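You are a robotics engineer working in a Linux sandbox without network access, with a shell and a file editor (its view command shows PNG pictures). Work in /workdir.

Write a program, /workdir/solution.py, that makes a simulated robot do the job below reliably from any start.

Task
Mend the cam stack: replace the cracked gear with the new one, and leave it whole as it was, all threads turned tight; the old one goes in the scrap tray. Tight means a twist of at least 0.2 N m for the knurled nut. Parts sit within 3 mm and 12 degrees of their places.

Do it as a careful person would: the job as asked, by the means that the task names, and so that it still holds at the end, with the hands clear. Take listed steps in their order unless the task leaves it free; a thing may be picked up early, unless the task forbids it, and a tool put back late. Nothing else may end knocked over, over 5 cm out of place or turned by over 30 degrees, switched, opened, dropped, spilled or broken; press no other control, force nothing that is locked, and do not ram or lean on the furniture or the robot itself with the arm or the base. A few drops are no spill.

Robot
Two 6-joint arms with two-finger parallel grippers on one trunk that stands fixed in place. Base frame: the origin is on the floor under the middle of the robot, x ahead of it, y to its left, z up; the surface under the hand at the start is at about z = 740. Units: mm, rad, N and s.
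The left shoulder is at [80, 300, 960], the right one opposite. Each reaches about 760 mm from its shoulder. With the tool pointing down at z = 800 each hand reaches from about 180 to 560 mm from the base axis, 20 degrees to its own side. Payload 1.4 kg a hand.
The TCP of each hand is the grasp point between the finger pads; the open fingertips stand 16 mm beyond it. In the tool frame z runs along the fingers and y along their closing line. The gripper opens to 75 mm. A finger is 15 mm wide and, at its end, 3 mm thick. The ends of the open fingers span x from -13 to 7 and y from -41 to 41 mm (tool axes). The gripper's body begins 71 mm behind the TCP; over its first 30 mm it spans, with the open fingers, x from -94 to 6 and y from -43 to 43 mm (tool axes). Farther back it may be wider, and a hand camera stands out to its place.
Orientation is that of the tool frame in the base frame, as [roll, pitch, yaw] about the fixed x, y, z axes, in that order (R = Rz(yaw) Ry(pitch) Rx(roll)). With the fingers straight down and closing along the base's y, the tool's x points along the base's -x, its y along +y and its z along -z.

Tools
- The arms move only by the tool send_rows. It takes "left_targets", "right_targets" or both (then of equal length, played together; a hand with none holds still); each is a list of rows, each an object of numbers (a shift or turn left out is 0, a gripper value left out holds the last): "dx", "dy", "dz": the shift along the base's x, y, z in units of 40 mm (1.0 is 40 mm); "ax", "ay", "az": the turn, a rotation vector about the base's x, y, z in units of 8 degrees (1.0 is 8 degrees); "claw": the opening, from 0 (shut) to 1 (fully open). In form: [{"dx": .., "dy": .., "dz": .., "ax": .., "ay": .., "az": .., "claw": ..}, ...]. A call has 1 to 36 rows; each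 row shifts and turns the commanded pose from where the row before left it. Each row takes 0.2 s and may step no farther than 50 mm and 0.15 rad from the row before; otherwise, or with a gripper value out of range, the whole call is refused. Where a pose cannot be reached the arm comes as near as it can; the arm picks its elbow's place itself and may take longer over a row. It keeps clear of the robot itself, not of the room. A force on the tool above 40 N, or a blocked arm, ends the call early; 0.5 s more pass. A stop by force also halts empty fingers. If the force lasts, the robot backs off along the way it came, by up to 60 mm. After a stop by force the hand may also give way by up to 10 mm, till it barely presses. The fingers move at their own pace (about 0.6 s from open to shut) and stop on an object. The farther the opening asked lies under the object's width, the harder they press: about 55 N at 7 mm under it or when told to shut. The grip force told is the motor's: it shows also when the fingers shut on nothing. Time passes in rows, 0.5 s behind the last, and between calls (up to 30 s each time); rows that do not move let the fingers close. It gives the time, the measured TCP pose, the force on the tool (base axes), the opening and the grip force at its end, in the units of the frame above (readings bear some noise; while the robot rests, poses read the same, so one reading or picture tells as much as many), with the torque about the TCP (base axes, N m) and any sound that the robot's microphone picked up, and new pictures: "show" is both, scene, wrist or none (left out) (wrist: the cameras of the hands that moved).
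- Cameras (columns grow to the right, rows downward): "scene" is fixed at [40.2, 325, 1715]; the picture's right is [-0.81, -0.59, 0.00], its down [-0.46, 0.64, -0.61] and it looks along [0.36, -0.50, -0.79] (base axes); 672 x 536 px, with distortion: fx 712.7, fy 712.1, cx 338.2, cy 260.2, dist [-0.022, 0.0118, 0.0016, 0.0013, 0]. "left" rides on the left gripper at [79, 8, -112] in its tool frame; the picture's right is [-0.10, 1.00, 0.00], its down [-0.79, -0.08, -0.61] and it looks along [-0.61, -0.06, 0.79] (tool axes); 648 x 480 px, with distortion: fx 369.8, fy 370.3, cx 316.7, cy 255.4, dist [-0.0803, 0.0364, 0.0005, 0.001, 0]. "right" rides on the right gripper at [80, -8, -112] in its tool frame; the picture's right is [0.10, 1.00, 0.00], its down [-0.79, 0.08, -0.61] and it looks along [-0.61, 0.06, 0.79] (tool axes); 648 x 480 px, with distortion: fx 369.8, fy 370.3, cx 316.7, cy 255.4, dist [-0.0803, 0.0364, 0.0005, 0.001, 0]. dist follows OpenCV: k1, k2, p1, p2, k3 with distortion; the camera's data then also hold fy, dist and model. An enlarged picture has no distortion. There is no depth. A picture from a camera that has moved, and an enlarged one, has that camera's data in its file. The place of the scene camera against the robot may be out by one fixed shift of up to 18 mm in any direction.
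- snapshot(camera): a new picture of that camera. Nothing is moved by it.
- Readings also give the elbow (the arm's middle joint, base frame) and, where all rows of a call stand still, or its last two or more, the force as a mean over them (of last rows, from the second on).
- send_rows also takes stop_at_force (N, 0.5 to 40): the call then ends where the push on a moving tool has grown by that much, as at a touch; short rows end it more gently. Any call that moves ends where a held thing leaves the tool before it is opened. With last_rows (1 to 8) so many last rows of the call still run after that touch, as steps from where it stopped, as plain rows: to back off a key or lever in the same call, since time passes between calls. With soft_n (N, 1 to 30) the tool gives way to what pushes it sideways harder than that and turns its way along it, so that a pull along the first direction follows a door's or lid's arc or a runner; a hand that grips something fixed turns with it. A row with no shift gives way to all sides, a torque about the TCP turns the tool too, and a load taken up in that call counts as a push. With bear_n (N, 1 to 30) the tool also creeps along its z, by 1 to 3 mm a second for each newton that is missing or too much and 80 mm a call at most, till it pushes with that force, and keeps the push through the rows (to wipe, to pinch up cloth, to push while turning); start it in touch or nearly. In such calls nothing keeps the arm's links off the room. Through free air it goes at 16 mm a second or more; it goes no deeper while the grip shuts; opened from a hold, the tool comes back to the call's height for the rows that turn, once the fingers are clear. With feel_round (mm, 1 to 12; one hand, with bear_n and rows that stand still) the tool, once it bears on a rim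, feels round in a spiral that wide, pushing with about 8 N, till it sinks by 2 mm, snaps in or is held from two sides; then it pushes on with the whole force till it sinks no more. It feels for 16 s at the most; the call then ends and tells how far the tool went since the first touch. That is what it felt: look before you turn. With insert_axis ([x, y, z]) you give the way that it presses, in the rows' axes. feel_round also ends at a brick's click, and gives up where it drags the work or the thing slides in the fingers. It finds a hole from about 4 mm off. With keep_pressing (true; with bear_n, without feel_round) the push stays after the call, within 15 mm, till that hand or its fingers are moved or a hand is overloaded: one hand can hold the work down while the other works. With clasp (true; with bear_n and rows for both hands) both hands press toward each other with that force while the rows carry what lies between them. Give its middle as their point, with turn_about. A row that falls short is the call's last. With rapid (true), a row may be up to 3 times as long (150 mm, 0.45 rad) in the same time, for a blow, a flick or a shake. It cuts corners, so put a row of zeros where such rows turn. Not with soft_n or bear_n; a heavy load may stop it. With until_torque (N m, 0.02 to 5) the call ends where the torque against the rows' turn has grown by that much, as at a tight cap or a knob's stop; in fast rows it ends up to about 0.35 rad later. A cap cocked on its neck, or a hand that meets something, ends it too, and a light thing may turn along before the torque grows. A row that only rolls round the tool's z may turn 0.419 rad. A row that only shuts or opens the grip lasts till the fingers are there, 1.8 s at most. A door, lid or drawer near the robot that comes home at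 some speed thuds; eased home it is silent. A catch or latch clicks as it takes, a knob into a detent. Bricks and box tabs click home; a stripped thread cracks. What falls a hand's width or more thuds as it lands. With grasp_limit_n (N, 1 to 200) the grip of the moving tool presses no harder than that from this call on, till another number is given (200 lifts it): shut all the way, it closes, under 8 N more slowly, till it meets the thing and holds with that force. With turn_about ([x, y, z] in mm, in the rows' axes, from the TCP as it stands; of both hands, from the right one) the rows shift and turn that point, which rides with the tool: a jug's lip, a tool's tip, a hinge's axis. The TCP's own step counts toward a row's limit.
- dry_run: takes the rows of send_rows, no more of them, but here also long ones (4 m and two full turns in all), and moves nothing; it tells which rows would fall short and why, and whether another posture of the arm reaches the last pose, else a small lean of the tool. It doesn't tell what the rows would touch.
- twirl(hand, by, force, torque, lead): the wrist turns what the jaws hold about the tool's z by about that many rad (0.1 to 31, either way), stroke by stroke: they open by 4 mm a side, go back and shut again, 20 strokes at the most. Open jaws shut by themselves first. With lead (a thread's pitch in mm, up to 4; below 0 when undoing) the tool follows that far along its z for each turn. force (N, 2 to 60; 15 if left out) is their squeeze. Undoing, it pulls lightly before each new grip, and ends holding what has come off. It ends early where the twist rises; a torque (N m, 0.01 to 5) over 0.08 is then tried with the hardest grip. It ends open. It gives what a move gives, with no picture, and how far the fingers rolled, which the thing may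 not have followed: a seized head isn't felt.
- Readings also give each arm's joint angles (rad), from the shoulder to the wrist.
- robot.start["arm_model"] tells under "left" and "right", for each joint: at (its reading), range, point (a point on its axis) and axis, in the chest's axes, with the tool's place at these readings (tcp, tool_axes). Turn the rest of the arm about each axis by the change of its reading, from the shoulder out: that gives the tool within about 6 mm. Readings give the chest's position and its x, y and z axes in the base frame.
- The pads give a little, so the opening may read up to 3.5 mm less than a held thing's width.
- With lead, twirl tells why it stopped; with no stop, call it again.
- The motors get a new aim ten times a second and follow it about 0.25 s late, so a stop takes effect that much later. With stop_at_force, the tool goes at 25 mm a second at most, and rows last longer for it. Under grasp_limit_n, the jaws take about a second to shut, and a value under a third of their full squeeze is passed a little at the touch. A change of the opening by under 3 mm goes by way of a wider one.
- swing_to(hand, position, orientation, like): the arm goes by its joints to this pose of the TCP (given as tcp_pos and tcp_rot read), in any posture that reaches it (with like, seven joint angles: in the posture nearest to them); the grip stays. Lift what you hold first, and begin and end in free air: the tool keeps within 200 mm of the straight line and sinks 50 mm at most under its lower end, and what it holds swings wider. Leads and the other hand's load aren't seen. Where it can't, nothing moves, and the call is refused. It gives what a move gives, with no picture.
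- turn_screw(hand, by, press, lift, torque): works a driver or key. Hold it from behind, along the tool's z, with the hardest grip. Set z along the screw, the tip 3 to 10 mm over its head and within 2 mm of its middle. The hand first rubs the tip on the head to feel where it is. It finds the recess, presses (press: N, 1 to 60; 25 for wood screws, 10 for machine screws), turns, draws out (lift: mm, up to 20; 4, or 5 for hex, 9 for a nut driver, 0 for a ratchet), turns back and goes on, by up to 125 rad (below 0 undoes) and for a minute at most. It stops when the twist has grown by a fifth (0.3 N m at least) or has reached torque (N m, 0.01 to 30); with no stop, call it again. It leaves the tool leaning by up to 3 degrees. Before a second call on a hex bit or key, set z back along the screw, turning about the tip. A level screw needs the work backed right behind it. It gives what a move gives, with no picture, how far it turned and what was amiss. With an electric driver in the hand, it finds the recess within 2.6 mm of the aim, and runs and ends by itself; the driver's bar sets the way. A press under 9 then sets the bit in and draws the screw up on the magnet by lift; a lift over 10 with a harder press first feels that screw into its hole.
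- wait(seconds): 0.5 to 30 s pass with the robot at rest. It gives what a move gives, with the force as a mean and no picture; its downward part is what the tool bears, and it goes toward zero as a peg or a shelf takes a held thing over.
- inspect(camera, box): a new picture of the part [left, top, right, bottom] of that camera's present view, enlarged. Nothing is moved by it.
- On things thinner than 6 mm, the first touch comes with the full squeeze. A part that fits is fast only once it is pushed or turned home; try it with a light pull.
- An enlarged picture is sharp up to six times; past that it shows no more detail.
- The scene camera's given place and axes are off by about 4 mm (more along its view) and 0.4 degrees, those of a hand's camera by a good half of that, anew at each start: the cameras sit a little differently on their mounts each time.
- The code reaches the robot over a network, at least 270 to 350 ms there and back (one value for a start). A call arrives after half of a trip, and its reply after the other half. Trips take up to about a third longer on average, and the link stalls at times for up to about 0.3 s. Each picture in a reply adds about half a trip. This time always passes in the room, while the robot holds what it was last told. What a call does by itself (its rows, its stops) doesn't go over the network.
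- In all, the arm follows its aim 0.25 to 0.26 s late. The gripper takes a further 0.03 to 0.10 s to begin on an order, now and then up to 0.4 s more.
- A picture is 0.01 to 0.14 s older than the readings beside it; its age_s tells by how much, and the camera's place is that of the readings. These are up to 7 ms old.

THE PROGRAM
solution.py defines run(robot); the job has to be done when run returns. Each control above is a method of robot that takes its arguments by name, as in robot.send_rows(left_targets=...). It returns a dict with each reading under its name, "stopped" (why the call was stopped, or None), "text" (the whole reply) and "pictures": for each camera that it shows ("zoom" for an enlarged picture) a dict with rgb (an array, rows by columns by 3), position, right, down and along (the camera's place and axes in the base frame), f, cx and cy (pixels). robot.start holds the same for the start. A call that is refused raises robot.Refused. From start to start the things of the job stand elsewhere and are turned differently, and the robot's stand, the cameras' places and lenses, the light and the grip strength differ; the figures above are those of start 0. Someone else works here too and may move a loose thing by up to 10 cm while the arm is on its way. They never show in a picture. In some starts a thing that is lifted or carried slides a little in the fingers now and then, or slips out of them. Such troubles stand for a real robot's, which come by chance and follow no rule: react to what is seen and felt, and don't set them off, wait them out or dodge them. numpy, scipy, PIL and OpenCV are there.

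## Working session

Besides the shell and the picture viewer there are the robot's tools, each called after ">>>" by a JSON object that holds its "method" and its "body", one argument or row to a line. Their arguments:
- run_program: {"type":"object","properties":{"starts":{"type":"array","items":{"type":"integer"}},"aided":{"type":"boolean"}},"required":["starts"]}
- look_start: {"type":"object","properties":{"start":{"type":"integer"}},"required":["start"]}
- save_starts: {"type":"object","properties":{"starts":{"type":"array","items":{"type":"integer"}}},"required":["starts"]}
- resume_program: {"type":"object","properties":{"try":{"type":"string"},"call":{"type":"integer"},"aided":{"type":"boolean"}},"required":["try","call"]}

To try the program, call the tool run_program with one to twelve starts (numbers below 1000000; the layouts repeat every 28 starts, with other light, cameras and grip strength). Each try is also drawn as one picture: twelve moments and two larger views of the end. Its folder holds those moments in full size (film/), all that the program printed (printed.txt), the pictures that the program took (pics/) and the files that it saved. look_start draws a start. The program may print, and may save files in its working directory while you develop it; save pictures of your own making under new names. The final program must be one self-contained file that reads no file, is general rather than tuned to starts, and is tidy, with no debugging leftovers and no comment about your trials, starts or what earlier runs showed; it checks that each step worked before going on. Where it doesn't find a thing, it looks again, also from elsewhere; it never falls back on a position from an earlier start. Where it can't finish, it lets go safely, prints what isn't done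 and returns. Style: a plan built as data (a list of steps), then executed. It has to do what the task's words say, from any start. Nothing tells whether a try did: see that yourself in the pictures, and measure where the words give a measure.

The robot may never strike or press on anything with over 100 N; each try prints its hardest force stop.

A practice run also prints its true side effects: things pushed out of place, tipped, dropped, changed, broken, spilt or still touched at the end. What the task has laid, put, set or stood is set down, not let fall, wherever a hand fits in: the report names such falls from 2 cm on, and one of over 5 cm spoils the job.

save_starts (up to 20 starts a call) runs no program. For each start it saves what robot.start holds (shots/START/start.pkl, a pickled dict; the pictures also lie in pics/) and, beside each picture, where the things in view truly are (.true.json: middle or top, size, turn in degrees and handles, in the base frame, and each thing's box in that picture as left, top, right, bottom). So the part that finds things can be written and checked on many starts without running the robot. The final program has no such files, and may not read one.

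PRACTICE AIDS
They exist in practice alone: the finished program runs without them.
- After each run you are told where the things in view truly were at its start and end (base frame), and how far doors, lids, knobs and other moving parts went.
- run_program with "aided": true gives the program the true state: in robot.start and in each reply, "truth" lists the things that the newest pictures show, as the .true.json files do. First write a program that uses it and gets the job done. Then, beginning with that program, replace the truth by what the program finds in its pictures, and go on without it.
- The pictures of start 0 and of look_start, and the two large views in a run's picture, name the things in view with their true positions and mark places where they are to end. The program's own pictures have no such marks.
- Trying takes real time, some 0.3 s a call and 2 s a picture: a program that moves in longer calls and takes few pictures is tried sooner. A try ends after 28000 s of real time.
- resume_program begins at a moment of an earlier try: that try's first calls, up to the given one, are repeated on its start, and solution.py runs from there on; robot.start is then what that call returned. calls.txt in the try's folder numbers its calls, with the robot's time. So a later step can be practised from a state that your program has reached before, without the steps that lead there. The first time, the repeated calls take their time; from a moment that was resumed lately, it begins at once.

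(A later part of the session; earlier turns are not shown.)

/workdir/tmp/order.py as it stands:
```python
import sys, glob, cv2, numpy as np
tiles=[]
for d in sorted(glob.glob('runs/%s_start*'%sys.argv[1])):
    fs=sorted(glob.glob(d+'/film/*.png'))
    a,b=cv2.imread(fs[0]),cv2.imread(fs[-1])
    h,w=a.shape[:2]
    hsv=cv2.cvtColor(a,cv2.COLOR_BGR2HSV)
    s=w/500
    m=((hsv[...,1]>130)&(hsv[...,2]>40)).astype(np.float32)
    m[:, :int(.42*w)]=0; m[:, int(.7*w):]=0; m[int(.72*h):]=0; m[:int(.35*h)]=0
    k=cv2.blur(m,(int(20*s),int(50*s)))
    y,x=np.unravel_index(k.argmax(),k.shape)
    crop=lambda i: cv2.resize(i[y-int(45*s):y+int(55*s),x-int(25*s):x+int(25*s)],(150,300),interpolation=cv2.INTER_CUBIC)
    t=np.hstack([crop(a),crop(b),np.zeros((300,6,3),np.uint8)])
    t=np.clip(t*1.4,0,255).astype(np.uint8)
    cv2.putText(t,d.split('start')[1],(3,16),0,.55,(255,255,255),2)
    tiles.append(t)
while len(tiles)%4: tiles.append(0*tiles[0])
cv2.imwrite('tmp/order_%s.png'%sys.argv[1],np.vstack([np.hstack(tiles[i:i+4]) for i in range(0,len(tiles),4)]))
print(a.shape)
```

>>> {"method": "run_program", "body": {
  "starts": [257,258,259,260,264,267,269,279,281,282,283,284],
  "aided": false
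}}

```text
start 257: the program ran to its end; ended at 1056 s after 648 calls; force stops 0; side effects: none; picture: runs/043_start257/film.png
truly, at the start (base frame, mm): new gear middle [316.0, 49.0, 748.0], turned 124.0 degrees; pattern cam middle [464.0, -80.0, 795.0], turned -90.0 degrees; pattern cam middle [464.0, -81.0, 805.0], turned -90.0 degrees; pattern cam middle [464.0, -80.0, 815.0], turned -90.0 degrees; pattern cam middle [464.0, -80.0, 825.0], turned -90.0 degrees; pattern cam middle [464.0, -80.0, 835.0], turned -90.0 degrees; pattern cam middle [464.0, -81.0, 845.0], turned -90.0 degrees; pressure plate middle [464.0, -80.0, 854.0], turned -90.0 degrees; knurled nut middle [464.0, -80.0, 865.0], turned -90.0 degrees; cracked gear middle [464.0, -80.0, 782.0], turned -90.0 degrees; scrap top [532.0, 90.0, 744.0], turned -116.0 degrees; top end bell middle [449.0, 300.0, 764.0], turned -90.0 degrees; thick washer middle [419.0, 193.0, 744.0], turned -90.0 degrees; thick washer middle [474.0, 193.0, 744.0], turned -90.0 degrees; thumb nut middle [549.0, 300.0, 747.0], turned -90.0 degrees; brush cartridge middle [549.0, 240.0, 750.0], turned -90.0 degrees
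truly, at the end (base frame, mm): new gear middle [464.0, -80.0, 782.0], turned -90.0 degrees; pattern cam middle [464.0, -81.0, 795.0], turned -90.0 degrees; pattern cam middle [464.0, -81.0, 805.0], turned -90.0 degrees; pattern cam middle [464.0, -80.0, 815.0], turned -90.0 degrees; pattern cam middle [464.0, -80.0, 825.0], turned -90.0 degrees; pattern cam middle [464.0, -80.0, 835.0], turned -89.0 degrees; pattern cam middle [464.0, -81.0, 845.0], turned -90.0 degrees; pressure plate middle [464.0, -80.0, 854.0], turned -77.0 degrees; knurled nut middle [464.0, -80.0, 865.0], turned -111.0 degrees; cracked gear middle [535.0, 89.0, 752.0], turned -89.0 degrees; scrap top [532.0, 90.0, 744.0], turned -116.0 degrees; top end bell middle [449.0, 300.0, 764.0], turned -90.0 degrees; thick washer middle [419.0, 193.0, 744.0], turned -90.0 degrees; thick washer middle [474.0, 193.0, 744.0], turned -90.0 degrees; thumb nut middle [549.0, 360.0, 747.0], turned -90.0 degrees; scrap tray middle [532.0, 90.0, 751.0], turned -116.0 degrees
The cam stack is mended.

start 258: the program ran to its end; ended at 949 s after 602 calls; force stops 0; side effects: none; picture: runs/043_start258/film.png
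truly, at the start (base frame, mm): new gear middle [366.0, 8.0, 748.0], turned -87.0 degrees; pattern cam middle [464.0, -80.0, 795.0], turned -90.0 degrees; pattern cam middle [464.0, -81.0, 805.0], turned -90.0 degrees; pattern cam middle [464.0, -80.0, 815.0], turned -90.0 degrees; pattern cam middle [464.0, -80.0, 825.0], turned -90.0 degrees; pattern cam middle [464.0, -80.0, 835.0], turned -90.0 degrees; pattern cam middle [464.0, -81.0, 845.0], turned -90.0 degrees; pressure plate middle [464.0, -80.0, 854.0], turned -90.0 degrees; knurled nut middle [464.0, -80.0, 865.0], turned -90.0 degrees; cracked gear middle [464.0, -80.0, 782.0], turned -90.0 degrees; scrap top [590.0, 5.0, 744.0], turned -63.0 degrees; top end bell middle [449.0, 300.0, 764.0], turned -90.0 degrees; thick washer middle [419.0, 193.0, 744.0], turned -90.0 degrees; thick washer middle [474.0, 193.0, 744.0], turned -90.0 degrees; thumb nut middle [549.0, 300.0, 747.0], turned -90.0 degrees; brush cartridge middle [549.0, 240.0, 750.0], turned -90.0 degrees
truly, at the end (base frame, mm): new gear middle [464.0, -80.0, 782.0], turned -89.0 degrees; pattern cam middle [464.0, -80.0, 795.0], turned -89.0 degrees; pattern cam middle [464.0, -81.0, 805.0], turned -90.0 degrees; pattern cam middle [464.0, -80.0, 815.0], turned -89.0 degrees; pattern cam middle [464.0, -80.0, 825.0], turned -89.0 degrees; pattern cam middle [464.0, -80.0, 835.0], turned -90.0 degrees; pattern cam middle [464.0, -81.0, 845.0], turned -90.0 degrees; pressure plate middle [464.0, -80.0, 854.0], turned -74.0 degrees; knurled nut middle [464.0, -80.0, 865.0], turned -66.0 degrees; cracked gear middle [590.0, 5.0, 752.0], turned -90.0 degrees; scrap top [590.0, 5.0, 744.0], turned -63.0 degrees; top end bell middle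 [449.0, 300.0, 764.0], turned -90.0 degrees; thick washer middle [419.0, 193.0, 744.0], turned -90.0 degrees; thick washer middle [474.0, 193.0, 744.0], turned -90.0 degrees; scrap tray middle [590.0, 5.0, 751.0], turned -63.0 degrees; thumb nut middle [549.0, 360.0, 747.0], turned -90.0 degrees
The cam stack is mended.

start 259: the program ran to its end; ended at 2025 s after 1271 calls; force stops 0; side effects: none; picture: runs/043_start259/film.png
truly, at the start (base frame, mm): new gear middle [343.0, -22.0, 748.0], turned -28.0 degrees; pattern cam middle [464.0, -80.0, 795.0], turned -90.0 degrees; pattern cam middle [464.0, -81.0, 805.0], turned -90.0 degrees; pattern cam middle [464.0, -80.0, 815.0], turned -90.0 degrees; pattern cam middle [464.0, -80.0, 825.0], turned -90.0 degrees; pattern cam middle [464.0, -80.0, 835.0], turned -90.0 degrees; pattern cam middle [464.0, -81.0, 845.0], turned -90.0 degrees; pressure plate middle [464.0, -80.0, 854.0], turned -90.0 degrees; knurled nut middle [464.0, -80.0, 865.0], turned -90.0 degrees; cracked gear middle [464.0, -80.0, 782.0], turned -90.0 degrees; scrap top [611.0, 47.0, 744.0], turned -60.0 degrees; top end bell middle [449.0, 300.0, 764.0], turned -90.0 degrees; thick washer middle [419.0, 193.0, 744.0], turned -90.0 degrees; thick washer middle [474.0, 193.0, 744.0], turned -90.0 degrees; thumb nut middle [549.0, 300.0, 747.0], turned -90.0 degrees; brush cartridge middle [549.0, 240.0, 750.0], turned -90.0 degrees
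truly, at the end (base frame, mm): new gear middle [464.0, -80.0, 782.0], turned -89.0 degrees; pattern cam middle [464.0, -80.0, 795.0], turned -89.0 degrees; pattern cam middle [464.0, -82.0, 805.0], turned -89.0 degrees; pattern cam middle [464.0, -80.0, 815.0], turned -89.0 degrees; pattern cam middle [464.0, -80.0, 825.0], turned -89.0 degrees; pattern cam middle [464.0, -81.0, 835.0], turned -89.0 degrees; pattern cam middle [464.0, -81.0, 845.0], turned -89.0 degrees; pressure plate middle [464.0, -80.0, 854.0], turned 0.0 degrees; knurled nut middle [464.0, -80.0, 865.0], turned 93.0 degrees; cracked gear middle [613.0, 48.0, 752.0], turned -74.0 degrees; scrap top [611.0, 47.0, 744.0], turned -60.0 degrees; top end bell middle [449.0, 300.0, 764.0], turned -90.0 degrees; thick washer middle [419.0, 193.0, 744.0], turned -90.0 degrees; thick washer middle [474.0, 193.0, 744.0], turned -90.0 degrees; thumb nut middle [549.0, 360.0, 747.0], turned -90.0 degrees; thumb nut middle [549.0, 300.0, 747.0], turned -90.0 degrees
set the pressure plate aside: the fingers came to the wrong height on the pressure plate
fit the pressure plate: the fingers came to the wrong height on the pressure plate
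The cams were dragged askew, so the stack is built anew.
The cam stack is mended.

start 260: the program ran to its end; ended at 1026 s after 658 calls; force stops 0; side effects: none; picture: runs/043_start260/film.png
truly, at the start (base frame, mm): new gear middle [420.0, 129.0, 748.0], turned 112.0 degrees; pattern cam middle [464.0, -80.0, 795.0], turned -90.0 degrees; pattern cam middle [464.0, -81.0, 805.0], turned -90.0 degrees; pattern cam middle [464.0, -80.0, 815.0], turned -90.0 degrees; pattern cam middle [464.0, -80.0, 825.0], turned -90.0 degrees; pattern cam middle [464.0, -80.0, 835.0], turned -90.0 degrees; pattern cam middle [464.0, -81.0, 845.0], turned -90.0 degrees; pressure plate middle [464.0, -80.0, 854.0], turned -90.0 degrees; knurled nut middle [464.0, -80.0, 865.0], turned -90.0 degrees; cracked gear middle [464.0, -80.0, 782.0], turned -90.0 degrees; scrap top [568.0, 82.0, 744.0], turned -98.0 degrees; top end bell middle [449.0, 300.0, 764.0], turned -90.0 degrees; thick washer middle [419.0, 193.0, 744.0], turned -90.0 degrees; thick washer middle [474.0, 193.0, 744.0], turned -90.0 degrees; thumb nut middle [549.0, 300.0, 747.0], turned -90.0 degrees; brush cartridge middle [549.0, 240.0, 750.0], turned -90.0 degrees
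truly, at the end (base frame, mm): new gear middle [464.0, -80.0, 782.0], turned -90.0 degrees; pattern cam middle [464.0, -80.0, 795.0], turned -90.0 degrees; pattern cam middle [464.0, -81.0, 805.0], turned -90.0 degrees; pattern cam middle [464.0, -80.0, 815.0], turned -90.0 degrees; pattern cam middle [464.0, -80.0, 825.0], turned -90.0 degrees; pattern cam middle [464.0, -80.0, 835.0], turned -90.0 degrees; pattern cam middle [464.0, -81.0, 845.0], turned -90.0 degrees; pressure plate middle [464.0, -80.0, 854.0], turned -82.0 degrees; knurled nut middle [464.0, -80.0, 865.0], turned -106.0 degrees; cracked gear middle [574.0, 81.0, 752.0], turned -75.0 degrees; scrap top [568.0, 82.0, 744.0], turned -98.0 degrees; top end bell middle [449.0, 300.0, 764.0], turned -90.0 degrees; thick washer middle [419.0, 193.0, 744.0], turned -90.0 degrees; thick washer middle [474.0, 193.0, 744.0], turned -90.0 degrees; thumb nut middle [549.0, 360.0, 747.0], turned -90.0 degrees; thumb nut middle [549.0, 300.0, 747.0], turned -90.0 degrees
The cam stack is mended.

start 264: the program ran to its end; ended at 987 s after 605 calls; force stops 0; side effects: none; picture: runs/043_start264/film.png
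truly, at the start (base frame, mm): new gear middle [318.0, -33.0, 748.0], turned -77.0 degrees; pattern cam middle [464.0, -80.0, 795.0], turned -90.0 degrees; pattern cam middle [464.0, -81.0, 805.0], turned -90.0 degrees; pattern cam middle [464.0, -80.0, 815.0], turned -90.0 degrees; pattern cam middle [464.0, -80.0, 825.0], turned -90.0 degrees; pattern cam middle [464.0, -80.0, 835.0], turned -90.0 degrees; pattern cam middle [464.0, -81.0, 845.0], turned -90.0 degrees; pressure plate middle [464.0, -80.0, 854.0], turned -90.0 degrees; knurled nut middle [464.0, -80.0, 865.0], turned -90.0 degrees; cracked gear middle [464.0, -80.0, 782.0], turned -90.0 degrees; scrap top [391.0, 100.0, 744.0], turned -24.0 degrees; top end bell middle [449.0, 300.0, 764.0], turned -90.0 degrees; thick washer middle [419.0, 193.0, 744.0], turned -90.0 degrees; thick washer middle [474.0, 193.0, 744.0], turned -90.0 degrees; scrap tray middle [391.0, 100.0, 751.0], turned -24.0 degrees; thumb nut middle [549.0, 300.0, 747.0], turned -90.0 degrees
truly, at the end (base frame, mm): new gear middle [464.0, -80.0, 782.0], turned -90.0 degrees; pattern cam middle [465.0, -80.0, 795.0], turned -90.0 degrees; pattern cam middle [464.0, -82.0, 805.0], turned -90.0 degrees; pattern cam middle [465.0, -80.0, 815.0], turned -90.0 degrees; pattern cam middle [465.0, -80.0, 825.0], turned -90.0 degrees; pattern cam middle [464.0, -80.0, 835.0], turned -90.0 degrees; pattern cam middle [464.0, -80.0, 845.0], turned -90.0 degrees; pressure plate middle [464.0, -80.0, 854.0], turned -82.0 degrees; knurled nut middle [464.0, -80.0, 865.0], turned -109.0 degrees; cracked gear middle [392.0, 99.0, 752.0], turned -44.0 degrees; scrap top [391.0, 100.0, 744.0], turned -24.0 degrees; top end bell middle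 [449.0, 300.0, 764.0], turned -90.0 degrees; scrap tray middle [391.0, 100.0, 751.0], turned -24.0 degrees; thick washer middle [419.0, 193.0, 744.0], turned -90.0 degrees; thick washer middle [474.0, 193.0, 744.0], turned -90.0 degrees; thumb nut middle [549.0, 360.0, 747.0], turned -90.0 degrees
set the pressure plate aside: the fingers came to the wrong height on the pressure plate
The cam stack is mended.

start 267: the program ran to its end; ended at 1015 s after 642 calls; force stops 0; side effects: none; picture: runs/043_start267/film.png
truly, at the start (base frame, mm): new gear middle [438.0, -90.0, 748.0], turned 112.0 degrees; pattern cam middle [514.0, -180.0, 795.0], turned -90.0 degrees; pattern cam middle [514.0, -181.0, 805.0], turned -90.0 degrees; pattern cam middle [514.0, -180.0, 815.0], turned -90.0 degrees; pattern cam middle [514.0, -180.0, 825.0], turned -90.0 degrees; pattern cam middle [514.0, -180.0, 835.0], turned -90.0 degrees; pattern cam middle [514.0, -181.0, 845.0], turned -90.0 degrees; pressure plate middle [514.0, -180.0, 854.0], turned -90.0 degrees; knurled nut middle [514.0, -180.0, 865.0], turned -90.0 degrees; cracked gear middle [514.0, -180.0, 782.0], turned -90.0 degrees; scrap top [555.0, -33.0, 744.0], turned -78.0 degrees; top end bell middle [499.0, 200.0, 764.0], turned -90.0 degrees; thick washer middle [469.0, 93.0, 744.0], turned -90.0 degrees; studded end bell middle [474.0, 515.0, 800.0], turned -90.0 degrees; thumb nut middle [599.0, 260.0, 747.0], turned -90.0 degrees; thick washer middle [524.0, 93.0, 744.0], turned -90.0 degrees
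truly, at the end (base frame, mm): new gear middle [514.0, -180.0, 782.0], turned -90.0 degrees; pattern cam middle [514.0, -180.0, 795.0], turned -90.0 degrees; pattern cam middle [515.0, -182.0, 805.0], turned -90.0 degrees; pattern cam middle [514.0, -180.0, 815.0], turned -90.0 degrees; pattern cam middle [514.0, -181.0, 825.0], turned -90.0 degrees; pattern cam middle [514.0, -180.0, 835.0], turned -91.0 degrees; pattern cam middle [514.0, -181.0, 845.0], turned -91.0 degrees; pressure plate middle [514.0, -180.0, 854.0], turned -80.0 degrees; knurled nut middle [514.0, -180.0, 865.0], turned 5.0 degrees; cracked gear middle [557.0, -34.0, 752.0], turned -89.0 degrees; scrap top [555.0, -33.0, 744.0], turned -78.0 degrees; scrap tray middle [555.0, -33.0, 751.0], turned -78.0 degrees; top end bell middle [499.0, 200.0, 764.0], turned -90.0 degrees; studded end bell middle [474.0, 515.0, 800.0], turned -90.0 degrees; thick washer middle [469.0, 93.0, 744.0], turned -90.0 degrees; thumb nut middle [599.0, 260.0, 747.0], turned -90.0 degrees
The cam stack is mended.

start 269: the program ran to its end; ended at 977 s after 594 calls; force stops 0; side effects: none; picture: runs/043_start269/film.png
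truly, at the start (base frame, mm): new gear middle [541.0, -148.0, 748.0], turned 40.0 degrees; pattern cam middle [464.0, -80.0, 795.0], turned -90.0 degrees; pattern cam middle [464.0, -81.0, 805.0], turned -90.0 degrees; pattern cam middle [464.0, -80.0, 815.0], turned -90.0 degrees; pattern cam middle [464.0, -80.0, 825.0], turned -90.0 degrees; pattern cam middle [464.0, -80.0, 835.0], turned -90.0 degrees; pattern cam middle [464.0, -81.0, 845.0], turned -90.0 degrees; pressure plate middle [464.0, -80.0, 854.0], turned -90.0 degrees; knurled nut middle [464.0, -80.0, 865.0], turned -90.0 degrees; cracked gear middle [464.0, -80.0, 782.0], turned -90.0 degrees; scrap top [479.0, 96.0, 744.0], turned -173.0 degrees; top end bell middle [449.0, 300.0, 764.0], turned -90.0 degrees; thick washer middle [419.0, 193.0, 744.0], turned -90.0 degrees; thick washer middle [474.0, 193.0, 744.0], turned -90.0 degrees; thumb nut middle [549.0, 300.0, 747.0], turned -90.0 degrees; brush cartridge middle [549.0, 240.0, 750.0], turned -90.0 degrees
truly, at the end (base frame, mm): new gear middle [464.0, -80.0, 782.0], turned -90.0 degrees; pattern cam middle [464.0, -80.0, 795.0], turned -90.0 degrees; pattern cam middle [464.0, -82.0, 805.0], turned -90.0 degrees; pattern cam middle [464.0, -80.0, 815.0], turned -90.0 degrees; pattern cam middle [464.0, -80.0, 825.0], turned -90.0 degrees; pattern cam middle [464.0, -80.0, 835.0], turned -90.0 degrees; pattern cam middle [464.0, -81.0, 845.0], turned -90.0 degrees; pressure plate middle [464.0, -80.0, 854.0], turned -74.0 degrees; knurled nut middle [464.0, -80.0, 865.0], turned -70.0 degrees; cracked gear middle [479.0, 96.0, 752.0], turned -88.0 degrees; scrap top [479.0, 96.0, 744.0], turned -173.0 degrees; top end bell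 middle [449.0, 300.0, 764.0], turned -90.0 degrees; thick washer middle [419.0, 193.0, 744.0], turned -90.0 degrees; scrap tray middle [479.0, 96.0, 751.0], turned -173.0 degrees; thick washer middle [474.0, 193.0, 744.0], turned -90.0 degrees; thumb nut middle [549.0, 360.0, 747.0], turned -90.0 degrees
The cam stack is mended.

start 279: the program ran to its end; ended at 1141 s after 675 calls; force stops 0; side effects: none; picture: runs/043_start279/film.png
truly, at the start (base frame, mm): new gear middle [417.0, -6.0, 748.0], turned 169.0 degrees; pattern cam middle [464.0, -130.0, 795.0], turned -90.0 degrees; pattern cam middle [464.0, -131.0, 805.0], turned -90.0 degrees; pattern cam middle [464.0, -130.0, 815.0], turned -90.0 degrees; pattern cam middle [464.0, -130.0, 825.0], turned -90.0 degrees; pattern cam middle [464.0, -130.0, 835.0], turned -90.0 degrees; pattern cam middle [464.0, -131.0, 845.0], turned -90.0 degrees; pressure plate middle [464.0, -130.0, 854.0], turned -90.0 degrees; knurled nut middle [464.0, -130.0, 865.0], turned -90.0 degrees; cracked gear middle [464.0, -130.0, 782.0], turned -90.0 degrees; scrap top [603.0, -73.0, 744.0], turned 90.0 degrees; top end bell middle [449.0, 250.0, 764.0], turned -90.0 degrees; thick washer middle [419.0, 143.0, 744.0], turned -90.0 degrees; thick washer middle [474.0, 143.0, 744.0], turned -90.0 degrees; thumb nut middle [549.0, 310.0, 747.0], turned -90.0 degrees; thumb nut middle [549.0, 250.0, 747.0], turned -90.0 degrees
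truly, at the end (base frame, mm): new gear middle [464.0, -129.0, 782.0], turned -90.0 degrees; pattern cam middle [464.0, -130.0, 795.0], turned -90.0 degrees; pattern cam middle [507.0, -368.0, 745.0], turned -66.0 degrees; pattern cam middle [344.0, -155.0, 745.0], turned -89.0 degrees; pattern cam middle [328.0, -307.0, 745.0], turned -92.0 degrees; pattern cam middle [446.0, -308.0, 745.0], turned -89.0 degrees; pattern cam middle [346.0, -224.0, 745.0], turned -88.0 degrees; pressure plate middle [447.0, -239.0, 744.0], turned -80.0 degrees; knurled nut middle [373.0, -290.0, 747.0], turned 178.0 degrees; cracked gear middle [606.0, -72.0, 752.0], turned -104.0 degrees; scrap top [603.0, -73.0, 744.0], turned 90.0 degrees; top end bell middle [449.0, 250.0, 764.0], turned -90.0 degrees; thick washer middle [419.0, 143.0, 744.0], turned -90.0 degrees; scrap tray middle [603.0, -73.0, 751.0], turned 90.0 degrees; thumb nut middle [549.0, 310.0, 747.0], turned -90.0 degrees; studded end bell middle [424.0, 565.0, 800.0], turned -90.0 degrees
set cam 6 aside: the orange cam slipped from the fingers
set cam 2 aside: the blue cam slipped from the fingers
fit cam 2: the blue cam slipped from the fingers
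fit cam 2: the blue cam slipped from the fingers
fit cam 2: the blue cam slipped from the fingers
fit cam 2: the blue cam slipped from the fingers
fit cam 2: the blue cam slipped from the fingers
fit cam 2: the blue cam slipped from the fingers
fit cam 2: the blue cam slipped from the fingers
fit cam 2: the blue cam slipped from the fingers
Not done: fit cam 2; fit cam 3; fit cam 4; fit cam 5; fit cam 6; fit the pressure plate; put the nut on; tighten the nut; check the stack

start 281: the program ran to its end; ended at 1179 s after 722 calls; force stops 0; side effects: none; picture: runs/043_start281/film.png
truly, at the start (base frame, mm): new gear middle [535.0, -254.0, 748.0], turned -25.0 degrees; pattern cam middle [464.0, -130.0, 795.0], turned -90.0 degrees; pattern cam middle [464.0, -131.0, 805.0], turned -90.0 degrees; pattern cam middle [464.0, -130.0, 815.0], turned -90.0 degrees; pattern cam middle [464.0, -130.0, 825.0], turned -90.0 degrees; pattern cam middle [464.0, -130.0, 835.0], turned -90.0 degrees; pattern cam middle [464.0, -131.0, 845.0], turned -90.0 degrees; pressure plate middle [464.0, -130.0, 854.0], turned -90.0 degrees; knurled nut middle [464.0, -130.0, 865.0], turned -90.0 degrees; cracked gear middle [464.0, -130.0, 782.0], turned -90.0 degrees; scrap top [427.0, 23.0, 744.0], turned -14.0 degrees; top end bell middle [449.0, 250.0, 764.0], turned -90.0 degrees; thick washer middle [419.0, 143.0, 744.0], turned -90.0 degrees; thick washer middle [474.0, 143.0, 744.0], turned -90.0 degrees; thumb nut middle [549.0, 310.0, 747.0], turned -90.0 degrees; thumb nut middle [549.0, 250.0, 747.0], turned -90.0 degrees
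truly, at the end (base frame, mm): new gear middle [464.0, -130.0, 782.0], turned -90.0 degrees; pattern cam middle [464.0, -130.0, 795.0], turned -90.0 degrees; pattern cam middle [464.0, -132.0, 805.0], turned -90.0 degrees; pattern cam middle [464.0, -130.0, 815.0], turned -90.0 degrees; pattern cam middle [464.0, -130.0, 825.0], turned -90.0 degrees; pattern cam middle [464.0, -130.0, 835.0], turned -90.0 degrees; pattern cam middle [464.0, -131.0, 845.0], turned -90.0 degrees; pressure plate middle [464.0, -130.0, 854.0], turned 26.0 degrees; knurled nut middle [464.0, -130.0, 865.0], turned -104.0 degrees; cracked gear middle [429.0, 24.0, 752.0], turned -43.0 degrees; scrap top [427.0, 23.0, 744.0], turned -14.0 degrees; scrap tray middle [427.0, 23.0, 751.0], turned -14.0 degrees; top end bell middle [449.0, 250.0, 764.0], turned -90.0 degrees; thick washer middle [419.0, 143.0, 744.0], turned -90.0 degrees; thumb nut middle [549.0, 310.0, 747.0], turned -90.0 degrees; studded end bell middle [424.0, 565.0, 800.0], turned -90.0 degrees
The cam stack is mended.

start 282: the program ran to its end; ended at 975 s after 617 calls; force stops 0; side effects: none; picture: runs/043_start282/film.png
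truly, at the start (base frame, mm): new gear middle [569.0, -164.0, 748.0], turned 24.0 degrees; pattern cam middle [464.0, -80.0, 795.0], turned -90.0 degrees; pattern cam middle [464.0, -81.0, 805.0], turned -90.0 degrees; pattern cam middle [464.0, -80.0, 815.0], turned -90.0 degrees; pattern cam middle [464.0, -80.0, 825.0], turned -90.0 degrees; pattern cam middle [464.0, -80.0, 835.0], turned -90.0 degrees; pattern cam middle [464.0, -81.0, 845.0], turned -90.0 degrees; pressure plate middle [464.0, -80.0, 854.0], turned -90.0 degrees; knurled nut middle [464.0, -80.0, 865.0], turned -90.0 degrees; cracked gear middle [464.0, -80.0, 782.0], turned -90.0 degrees; scrap top [514.0, 73.0, 744.0], turned -97.0 degrees; top end bell middle [449.0, 300.0, 764.0], turned -90.0 degrees; thick washer middle [419.0, 193.0, 744.0], turned -90.0 degrees; thick washer middle [474.0, 193.0, 744.0], turned -90.0 degrees; thumb nut middle [549.0, 300.0, 747.0], turned -90.0 degrees; brush cartridge middle [549.0, 240.0, 750.0], turned -90.0 degrees
truly, at the end (base frame, mm): new gear middle [464.0, -80.0, 782.0], turned -89.0 degrees; pattern cam middle [464.0, -81.0, 795.0], turned -90.0 degrees; pattern cam middle [464.0, -82.0, 805.0], turned -90.0 degrees; pattern cam middle [464.0, -80.0, 815.0], turned -90.0 degrees; pattern cam middle [464.0, -80.0, 825.0], turned -90.0 degrees; pattern cam middle [464.0, -80.0, 835.0], turned -90.0 degrees; pattern cam middle [464.0, -81.0, 845.0], turned -90.0 degrees; pressure plate middle [464.0, -80.0, 854.0], turned -89.0 degrees; knurled nut middle [464.0, -80.0, 865.0], turned -112.0 degrees; cracked gear middle [515.0, 74.0, 752.0], turned -89.0 degrees; scrap top [514.0, 73.0, 744.0], turned -97.0 degrees; top end bell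 middle [449.0, 300.0, 764.0], turned -90.0 degrees; thick washer middle [419.0, 193.0, 744.0], turned -90.0 degrees; scrap tray middle [514.0, 73.0, 751.0], turned -97.0 degrees; thick washer middle [474.0, 193.0, 744.0], turned -90.0 degrees; thumb nut middle [549.0, 360.0, 747.0], turned -90.0 degrees
The cam stack is mended.

start 283: the program ran to its end; ended at 1393 s after 831 calls; force stops 2, the hardest at 40 N; side effects: none; picture: runs/043_start283/film.png
truly, at the start (base frame, mm): new gear middle [351.0, -78.0, 748.0], turned 30.0 degrees; pattern cam middle [464.0, -80.0, 795.0], turned -90.0 degrees; pattern cam middle [464.0, -81.0, 805.0], turned -90.0 degrees; pattern cam middle [464.0, -80.0, 815.0], turned -90.0 degrees; pattern cam middle [464.0, -80.0, 825.0], turned -90.0 degrees; pattern cam middle [464.0, -80.0, 835.0], turned -90.0 degrees; pattern cam middle [464.0, -81.0, 845.0], turned -90.0 degrees; pressure plate middle [464.0, -80.0, 854.0], turned -90.0 degrees; knurled nut middle [464.0, -80.0, 865.0], turned -90.0 degrees; cracked gear middle [464.0, -80.0, 782.0], turned -90.0 degrees; scrap top [520.0, 93.0, 744.0], turned 103.0 degrees; top end bell middle [449.0, 300.0, 764.0], turned -90.0 degrees; thick washer middle [419.0, 193.0, 744.0], turned -90.0 degrees; thick washer middle [474.0, 193.0, 744.0], turned -90.0 degrees; thumb nut middle [549.0, 300.0, 747.0], turned -90.0 degrees; brush cartridge middle [549.0, 240.0, 750.0], turned -90.0 degrees
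truly, at the end (base frame, mm): new gear middle [464.0, -80.0, 782.0], turned -91.0 degrees; pattern cam middle [464.0, -80.0, 795.0], turned -88.0 degrees; pattern cam middle [464.0, -82.0, 805.0], turned -91.0 degrees; pattern cam middle [464.0, -80.0, 815.0], turned -86.0 degrees; pattern cam middle [464.0, -80.0, 825.0], turned -86.0 degrees; pattern cam middle [464.0, -80.0, 835.0], turned -91.0 degrees; pattern cam middle [464.0, -81.0, 845.0], turned -90.0 degrees; pressure plate middle [464.0, -80.0, 854.0], turned -84.0 degrees; knurled nut middle [464.0, -80.0, 865.0], turned -114.0 degrees; cracked gear middle [525.0, 92.0, 752.0], turned -75.0 degrees; scrap top [521.0, 93.0, 744.0], turned 103.0 degrees; top end bell middle [449.0, 300.0, 764.0], turned -90.0 degrees; thick washer middle [419.0, 193.0, 744.0], turned -90.0 degrees; thick washer middle [474.0, 193.0, 744.0], turned -90.0 degrees; scrap tray middle [521.0, 93.0, 751.0], turned 103.0 degrees; thumb nut middle [549.0, 360.0, 747.0], turned -90.0 degrees
set cam 5 aside: the black cam slipped from the fingers
fit cam 5: the black cam slipped from the fingers
fit cam 5: stopped in row 2 (right hand): the force on the tool passed its limit at 40 N (the readings are from after the stop); the commanded pose is now the measured one
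fit cam 5: stopped in row 6 (right hand): the force on the tool passed its limit at 40 N (the readings are from after the stop); the commanded pose is now the measured one
fit cam 5: the black cam slipped from the fingers
The cam stack is mended.

start 284: the program ran to its end; ended at 1089 s after 701 calls; force stops 0; side effects: none; picture: runs/043_start284/film.png
truly, at the start (base frame, mm): new gear middle [402.0, 39.0, 748.0], turned 121.0 degrees; pattern cam middle [464.0, -80.0, 795.0], turned -90.0 degrees; pattern cam middle [464.0, -81.0, 805.0], turned -90.0 degrees; pattern cam middle [464.0, -80.0, 815.0], turned -90.0 degrees; pattern cam middle [464.0, -80.0, 825.0], turned -90.0 degrees; pattern cam middle [464.0, -80.0, 835.0], turned -90.0 degrees; pattern cam middle [464.0, -81.0, 845.0], turned -90.0 degrees; pressure plate middle [464.0, -80.0, 854.0], turned -90.0 degrees; knurled nut middle [464.0, -80.0, 865.0], turned -90.0 degrees; cracked gear middle [464.0, -80.0, 782.0], turned -90.0 degrees; scrap top [577.0, 101.0, 744.0], turned -83.0 degrees; top end bell middle [449.0, 300.0, 764.0], turned -90.0 degrees; thick washer middle [419.0, 193.0, 744.0], turned -90.0 degrees; thick washer middle [474.0, 193.0, 744.0], turned -90.0 degrees; thumb nut middle [549.0, 300.0, 747.0], turned -90.0 degrees; brush cartridge middle [549.0, 240.0, 750.0], turned -90.0 degrees
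truly, at the end (base frame, mm): new gear middle [464.0, -80.0, 782.0], turned -90.0 degrees; pattern cam middle [464.0, -81.0, 795.0], turned -91.0 degrees; pattern cam middle [464.0, -81.0, 805.0], turned -90.0 degrees; pattern cam middle [463.0, -80.0, 815.0], turned -90.0 degrees; pattern cam middle [464.0, -80.0, 825.0], turned -90.0 degrees; pattern cam middle [464.0, -80.0, 835.0], turned -90.0 degrees; pattern cam middle [464.0, -81.0, 845.0], turned -91.0 degrees; pressure plate middle [464.0, -80.0, 854.0], turned -76.0 degrees; knurled nut middle [464.0, -80.0, 865.0], turned -109.0 degrees; cracked gear middle [583.0, 101.0, 752.0], turned -59.0 degrees; scrap top [577.0, 101.0, 744.0], turned -83.0 degrees; top end bell middle [449.0, 300.0, 764.0], turned -90.0 degrees; thick washer middle [419.0, 193.0, 744.0], turned -90.0 degrees; thick washer middle [474.0, 193.0, 744.0], turned -90.0 degrees; thumb nut middle [549.0, 360.0, 747.0], turned -90.0 degrees; thumb nut middle [549.0, 300.0, 747.0], turned -90.0 degrees
set the pressure plate aside: the fingers came to the wrong height on the pressure plate
The cam stack is mended.
```

```bash
cd /workdir; cmp solution.py tmp/final_v3.py && echo "solution is v3"; python3 tmp/order.py 043; cat > tmp/pick.py <<'E'
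import cv2,glob,numpy as np,os,sys
d,out,lo,hi,step=sys.argv[1],sys.argv[2],*map(int,sys.argv[3:6])
fs=[f for f in sorted(glob.glob('runs/'+d+'/pics/*_right.png'),key=lambda f:int(os.path.basename(f).split('_')[0])) if lo<=int(os.path.basename(f).split('_')[0])<=hi][::step][:30]
t=[]
for f in fs:
    i=cv2.resize(cv2.imread(f)[40:400,120:520],(266,240)); cv2.putText(i,os.path.basename(f).split('_')[0],(3,20),0,.7,(255,0,255),2); t.append(i)
while len(t)%6: t.append(0*t[0])
cv2.imwrite(out,np.vstack([np.hstack(t[k:k+6]) for k in range(0,len(t),6)]))
E
python3 tmp/pick.py 043_start279 tmp/p279.png 340 520 1; ls runs/043_start279/pics/*_right.png | wc -l; ls runs/043_start279/pics | tail -2
```

```text
solution is v3
(400, 640, 3)
136
716_right.json
716_right.png
```

View /workdir/tmp/order_043.png

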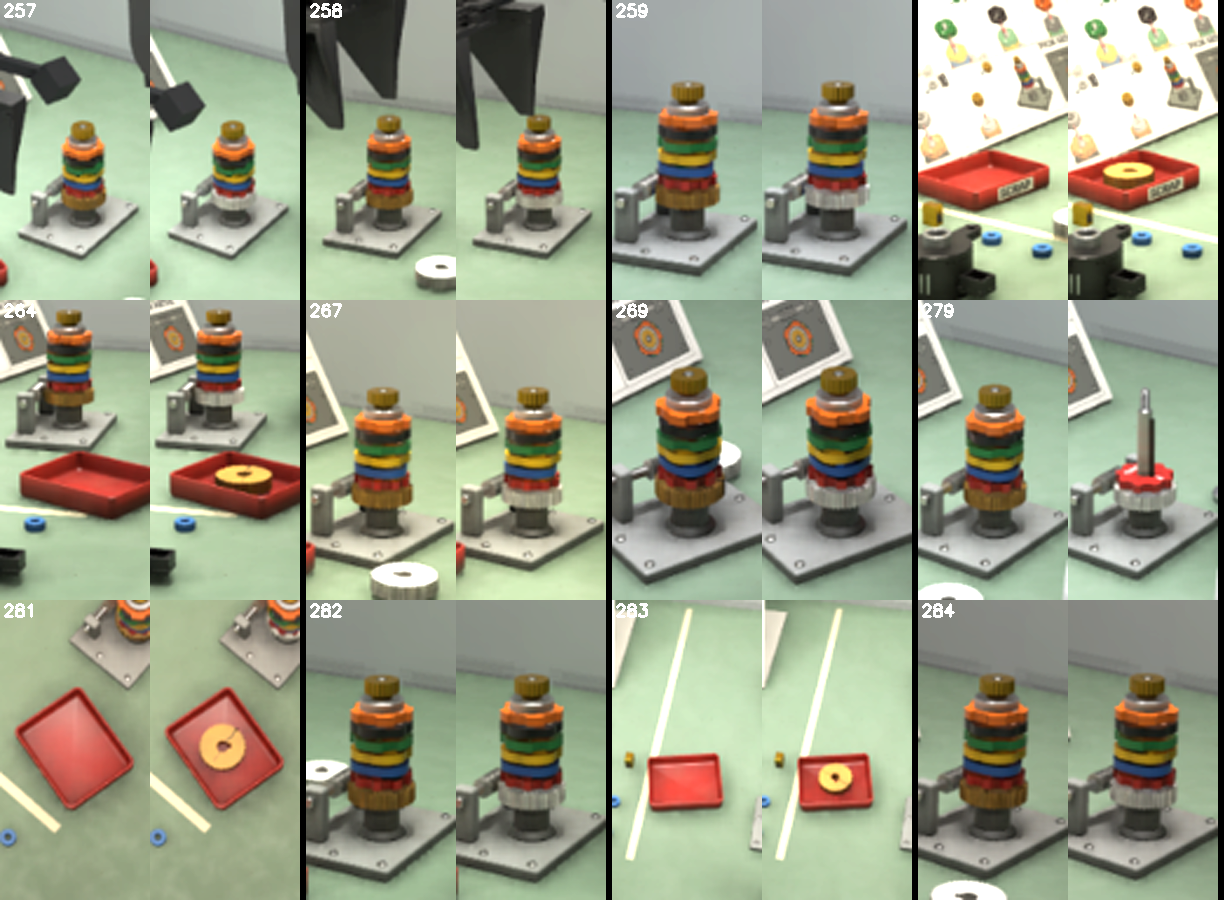

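View /workdir/tmp/p279.png

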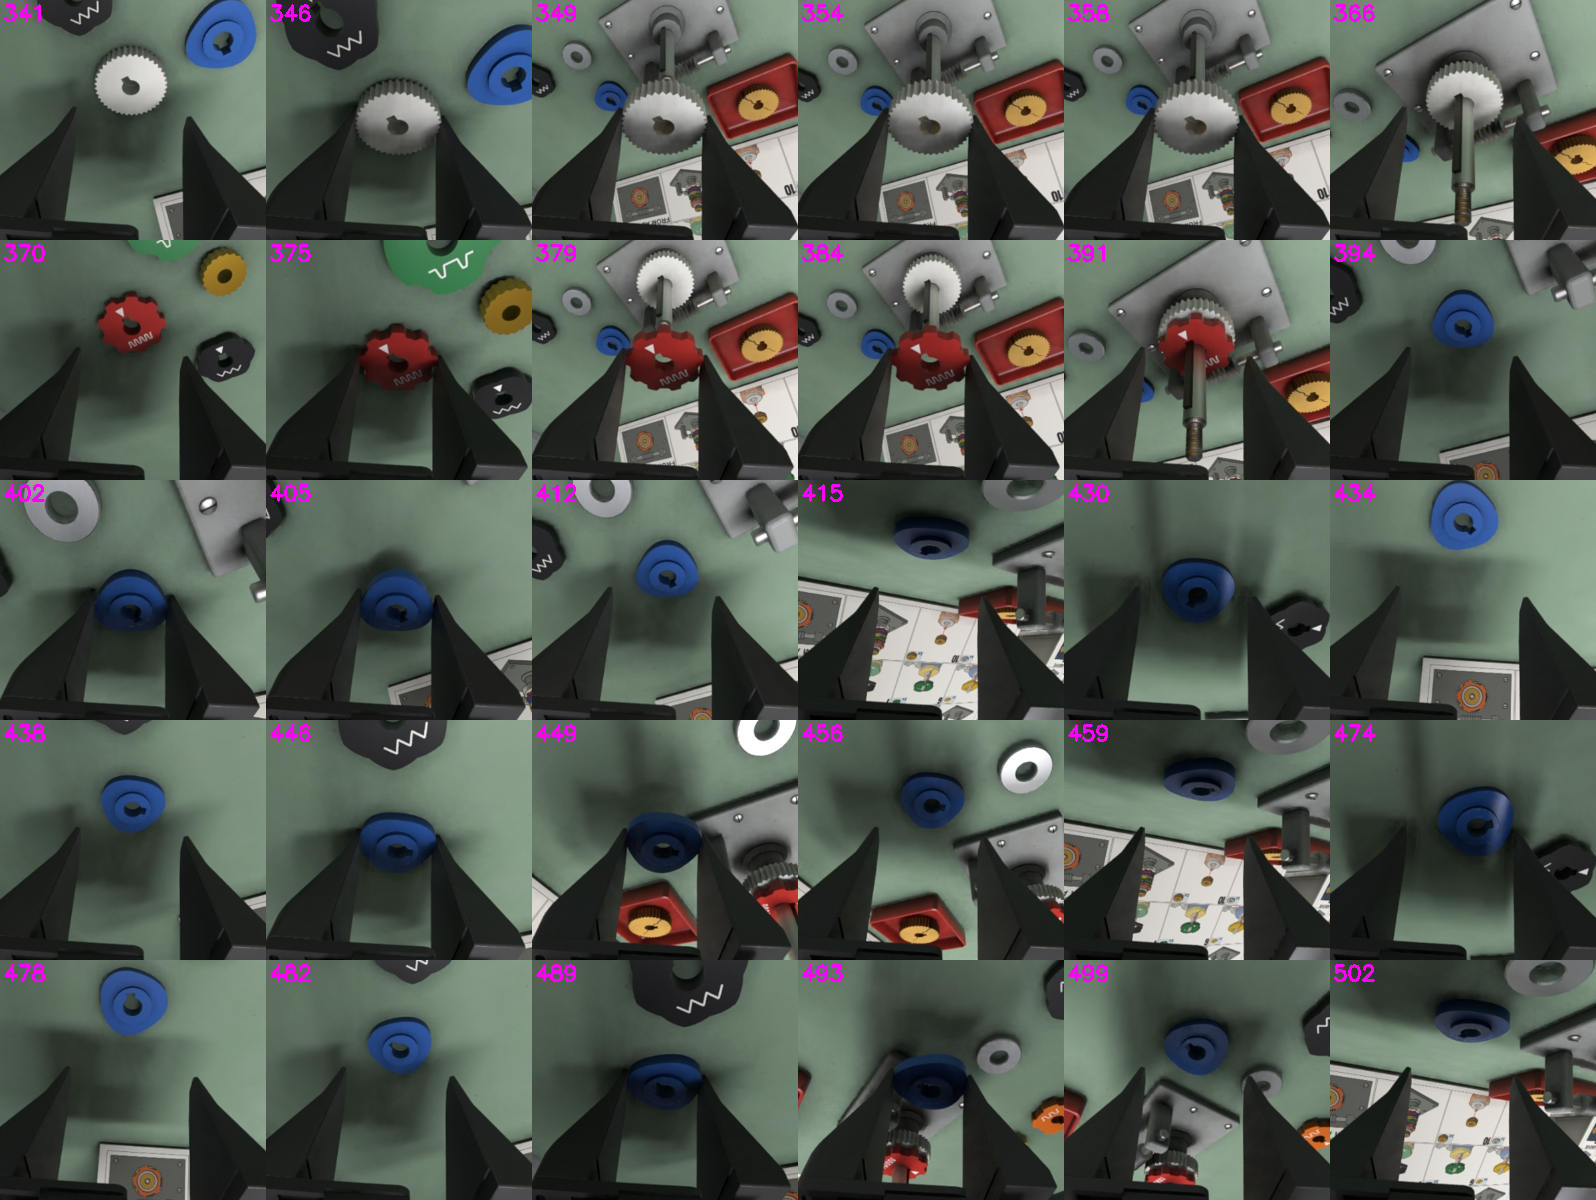

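```bash
cd /workdir; python3 - <<'E'
import cv2,glob,numpy as np
t=[]
for d in ('043_start260','043_start281','043_start283'):
    fs=sorted(glob.glob('runs/'+d+'/film/*.png'))
    a,b=cv2.imread(fs[0]),cv2.imread(fs[-1])
    hsv=cv2.cvtColor(a,cv2.COLOR_BGR2HSV)
    m=lambda lo,hi:cv2.blur(((hsv[...,0]>=lo)&(hsv[...,0]<=hi)&(hsv[...,1]>110)&(hsv[...,2]>30)).astype(np.float32),(21,41))
    k=m(8,16)*m(55,80)*(m(100,120)+1e-3); k[:150]=0; k[:,:270]=0
    y,x=np.unravel_index(k.argmax(),k.shape)
    c=lambda i:cv2.resize(i[y-45:y+45,x-25:x+25],None,fx=5,fy=5,interpolation=cv2.INTER_CUBIC)
    p=np.clip(np.hstack([c(a),c(b)])*1.4,0,255).astype(np.uint8); cv2.putText(p,d[-3:],(3,20),0,.7,(255,0,255),2); t.append(p)
cv2.imwrite('tmp/c3.png',np.hstack(t))
E
python3 tmp/pick.py 043_start283 tmp/p283.png 585 720 1; for s in 259 281 283; do echo -n "$s: "; tail -150 runs/043_start$s/calls.txt | awk '{printf "%s", ($4=="snapshot"?"S":".")} END{print ""}'; done
```

```text
259: .....S....S....S.....S...S...S...S......................................S......................................S..................................S...
281: .S....S....S.....S.....S....S...S......................................S......................................S...................................S...
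283: .S....S....S....S......S....S...S.......................................S.......................................S.................................S...
```

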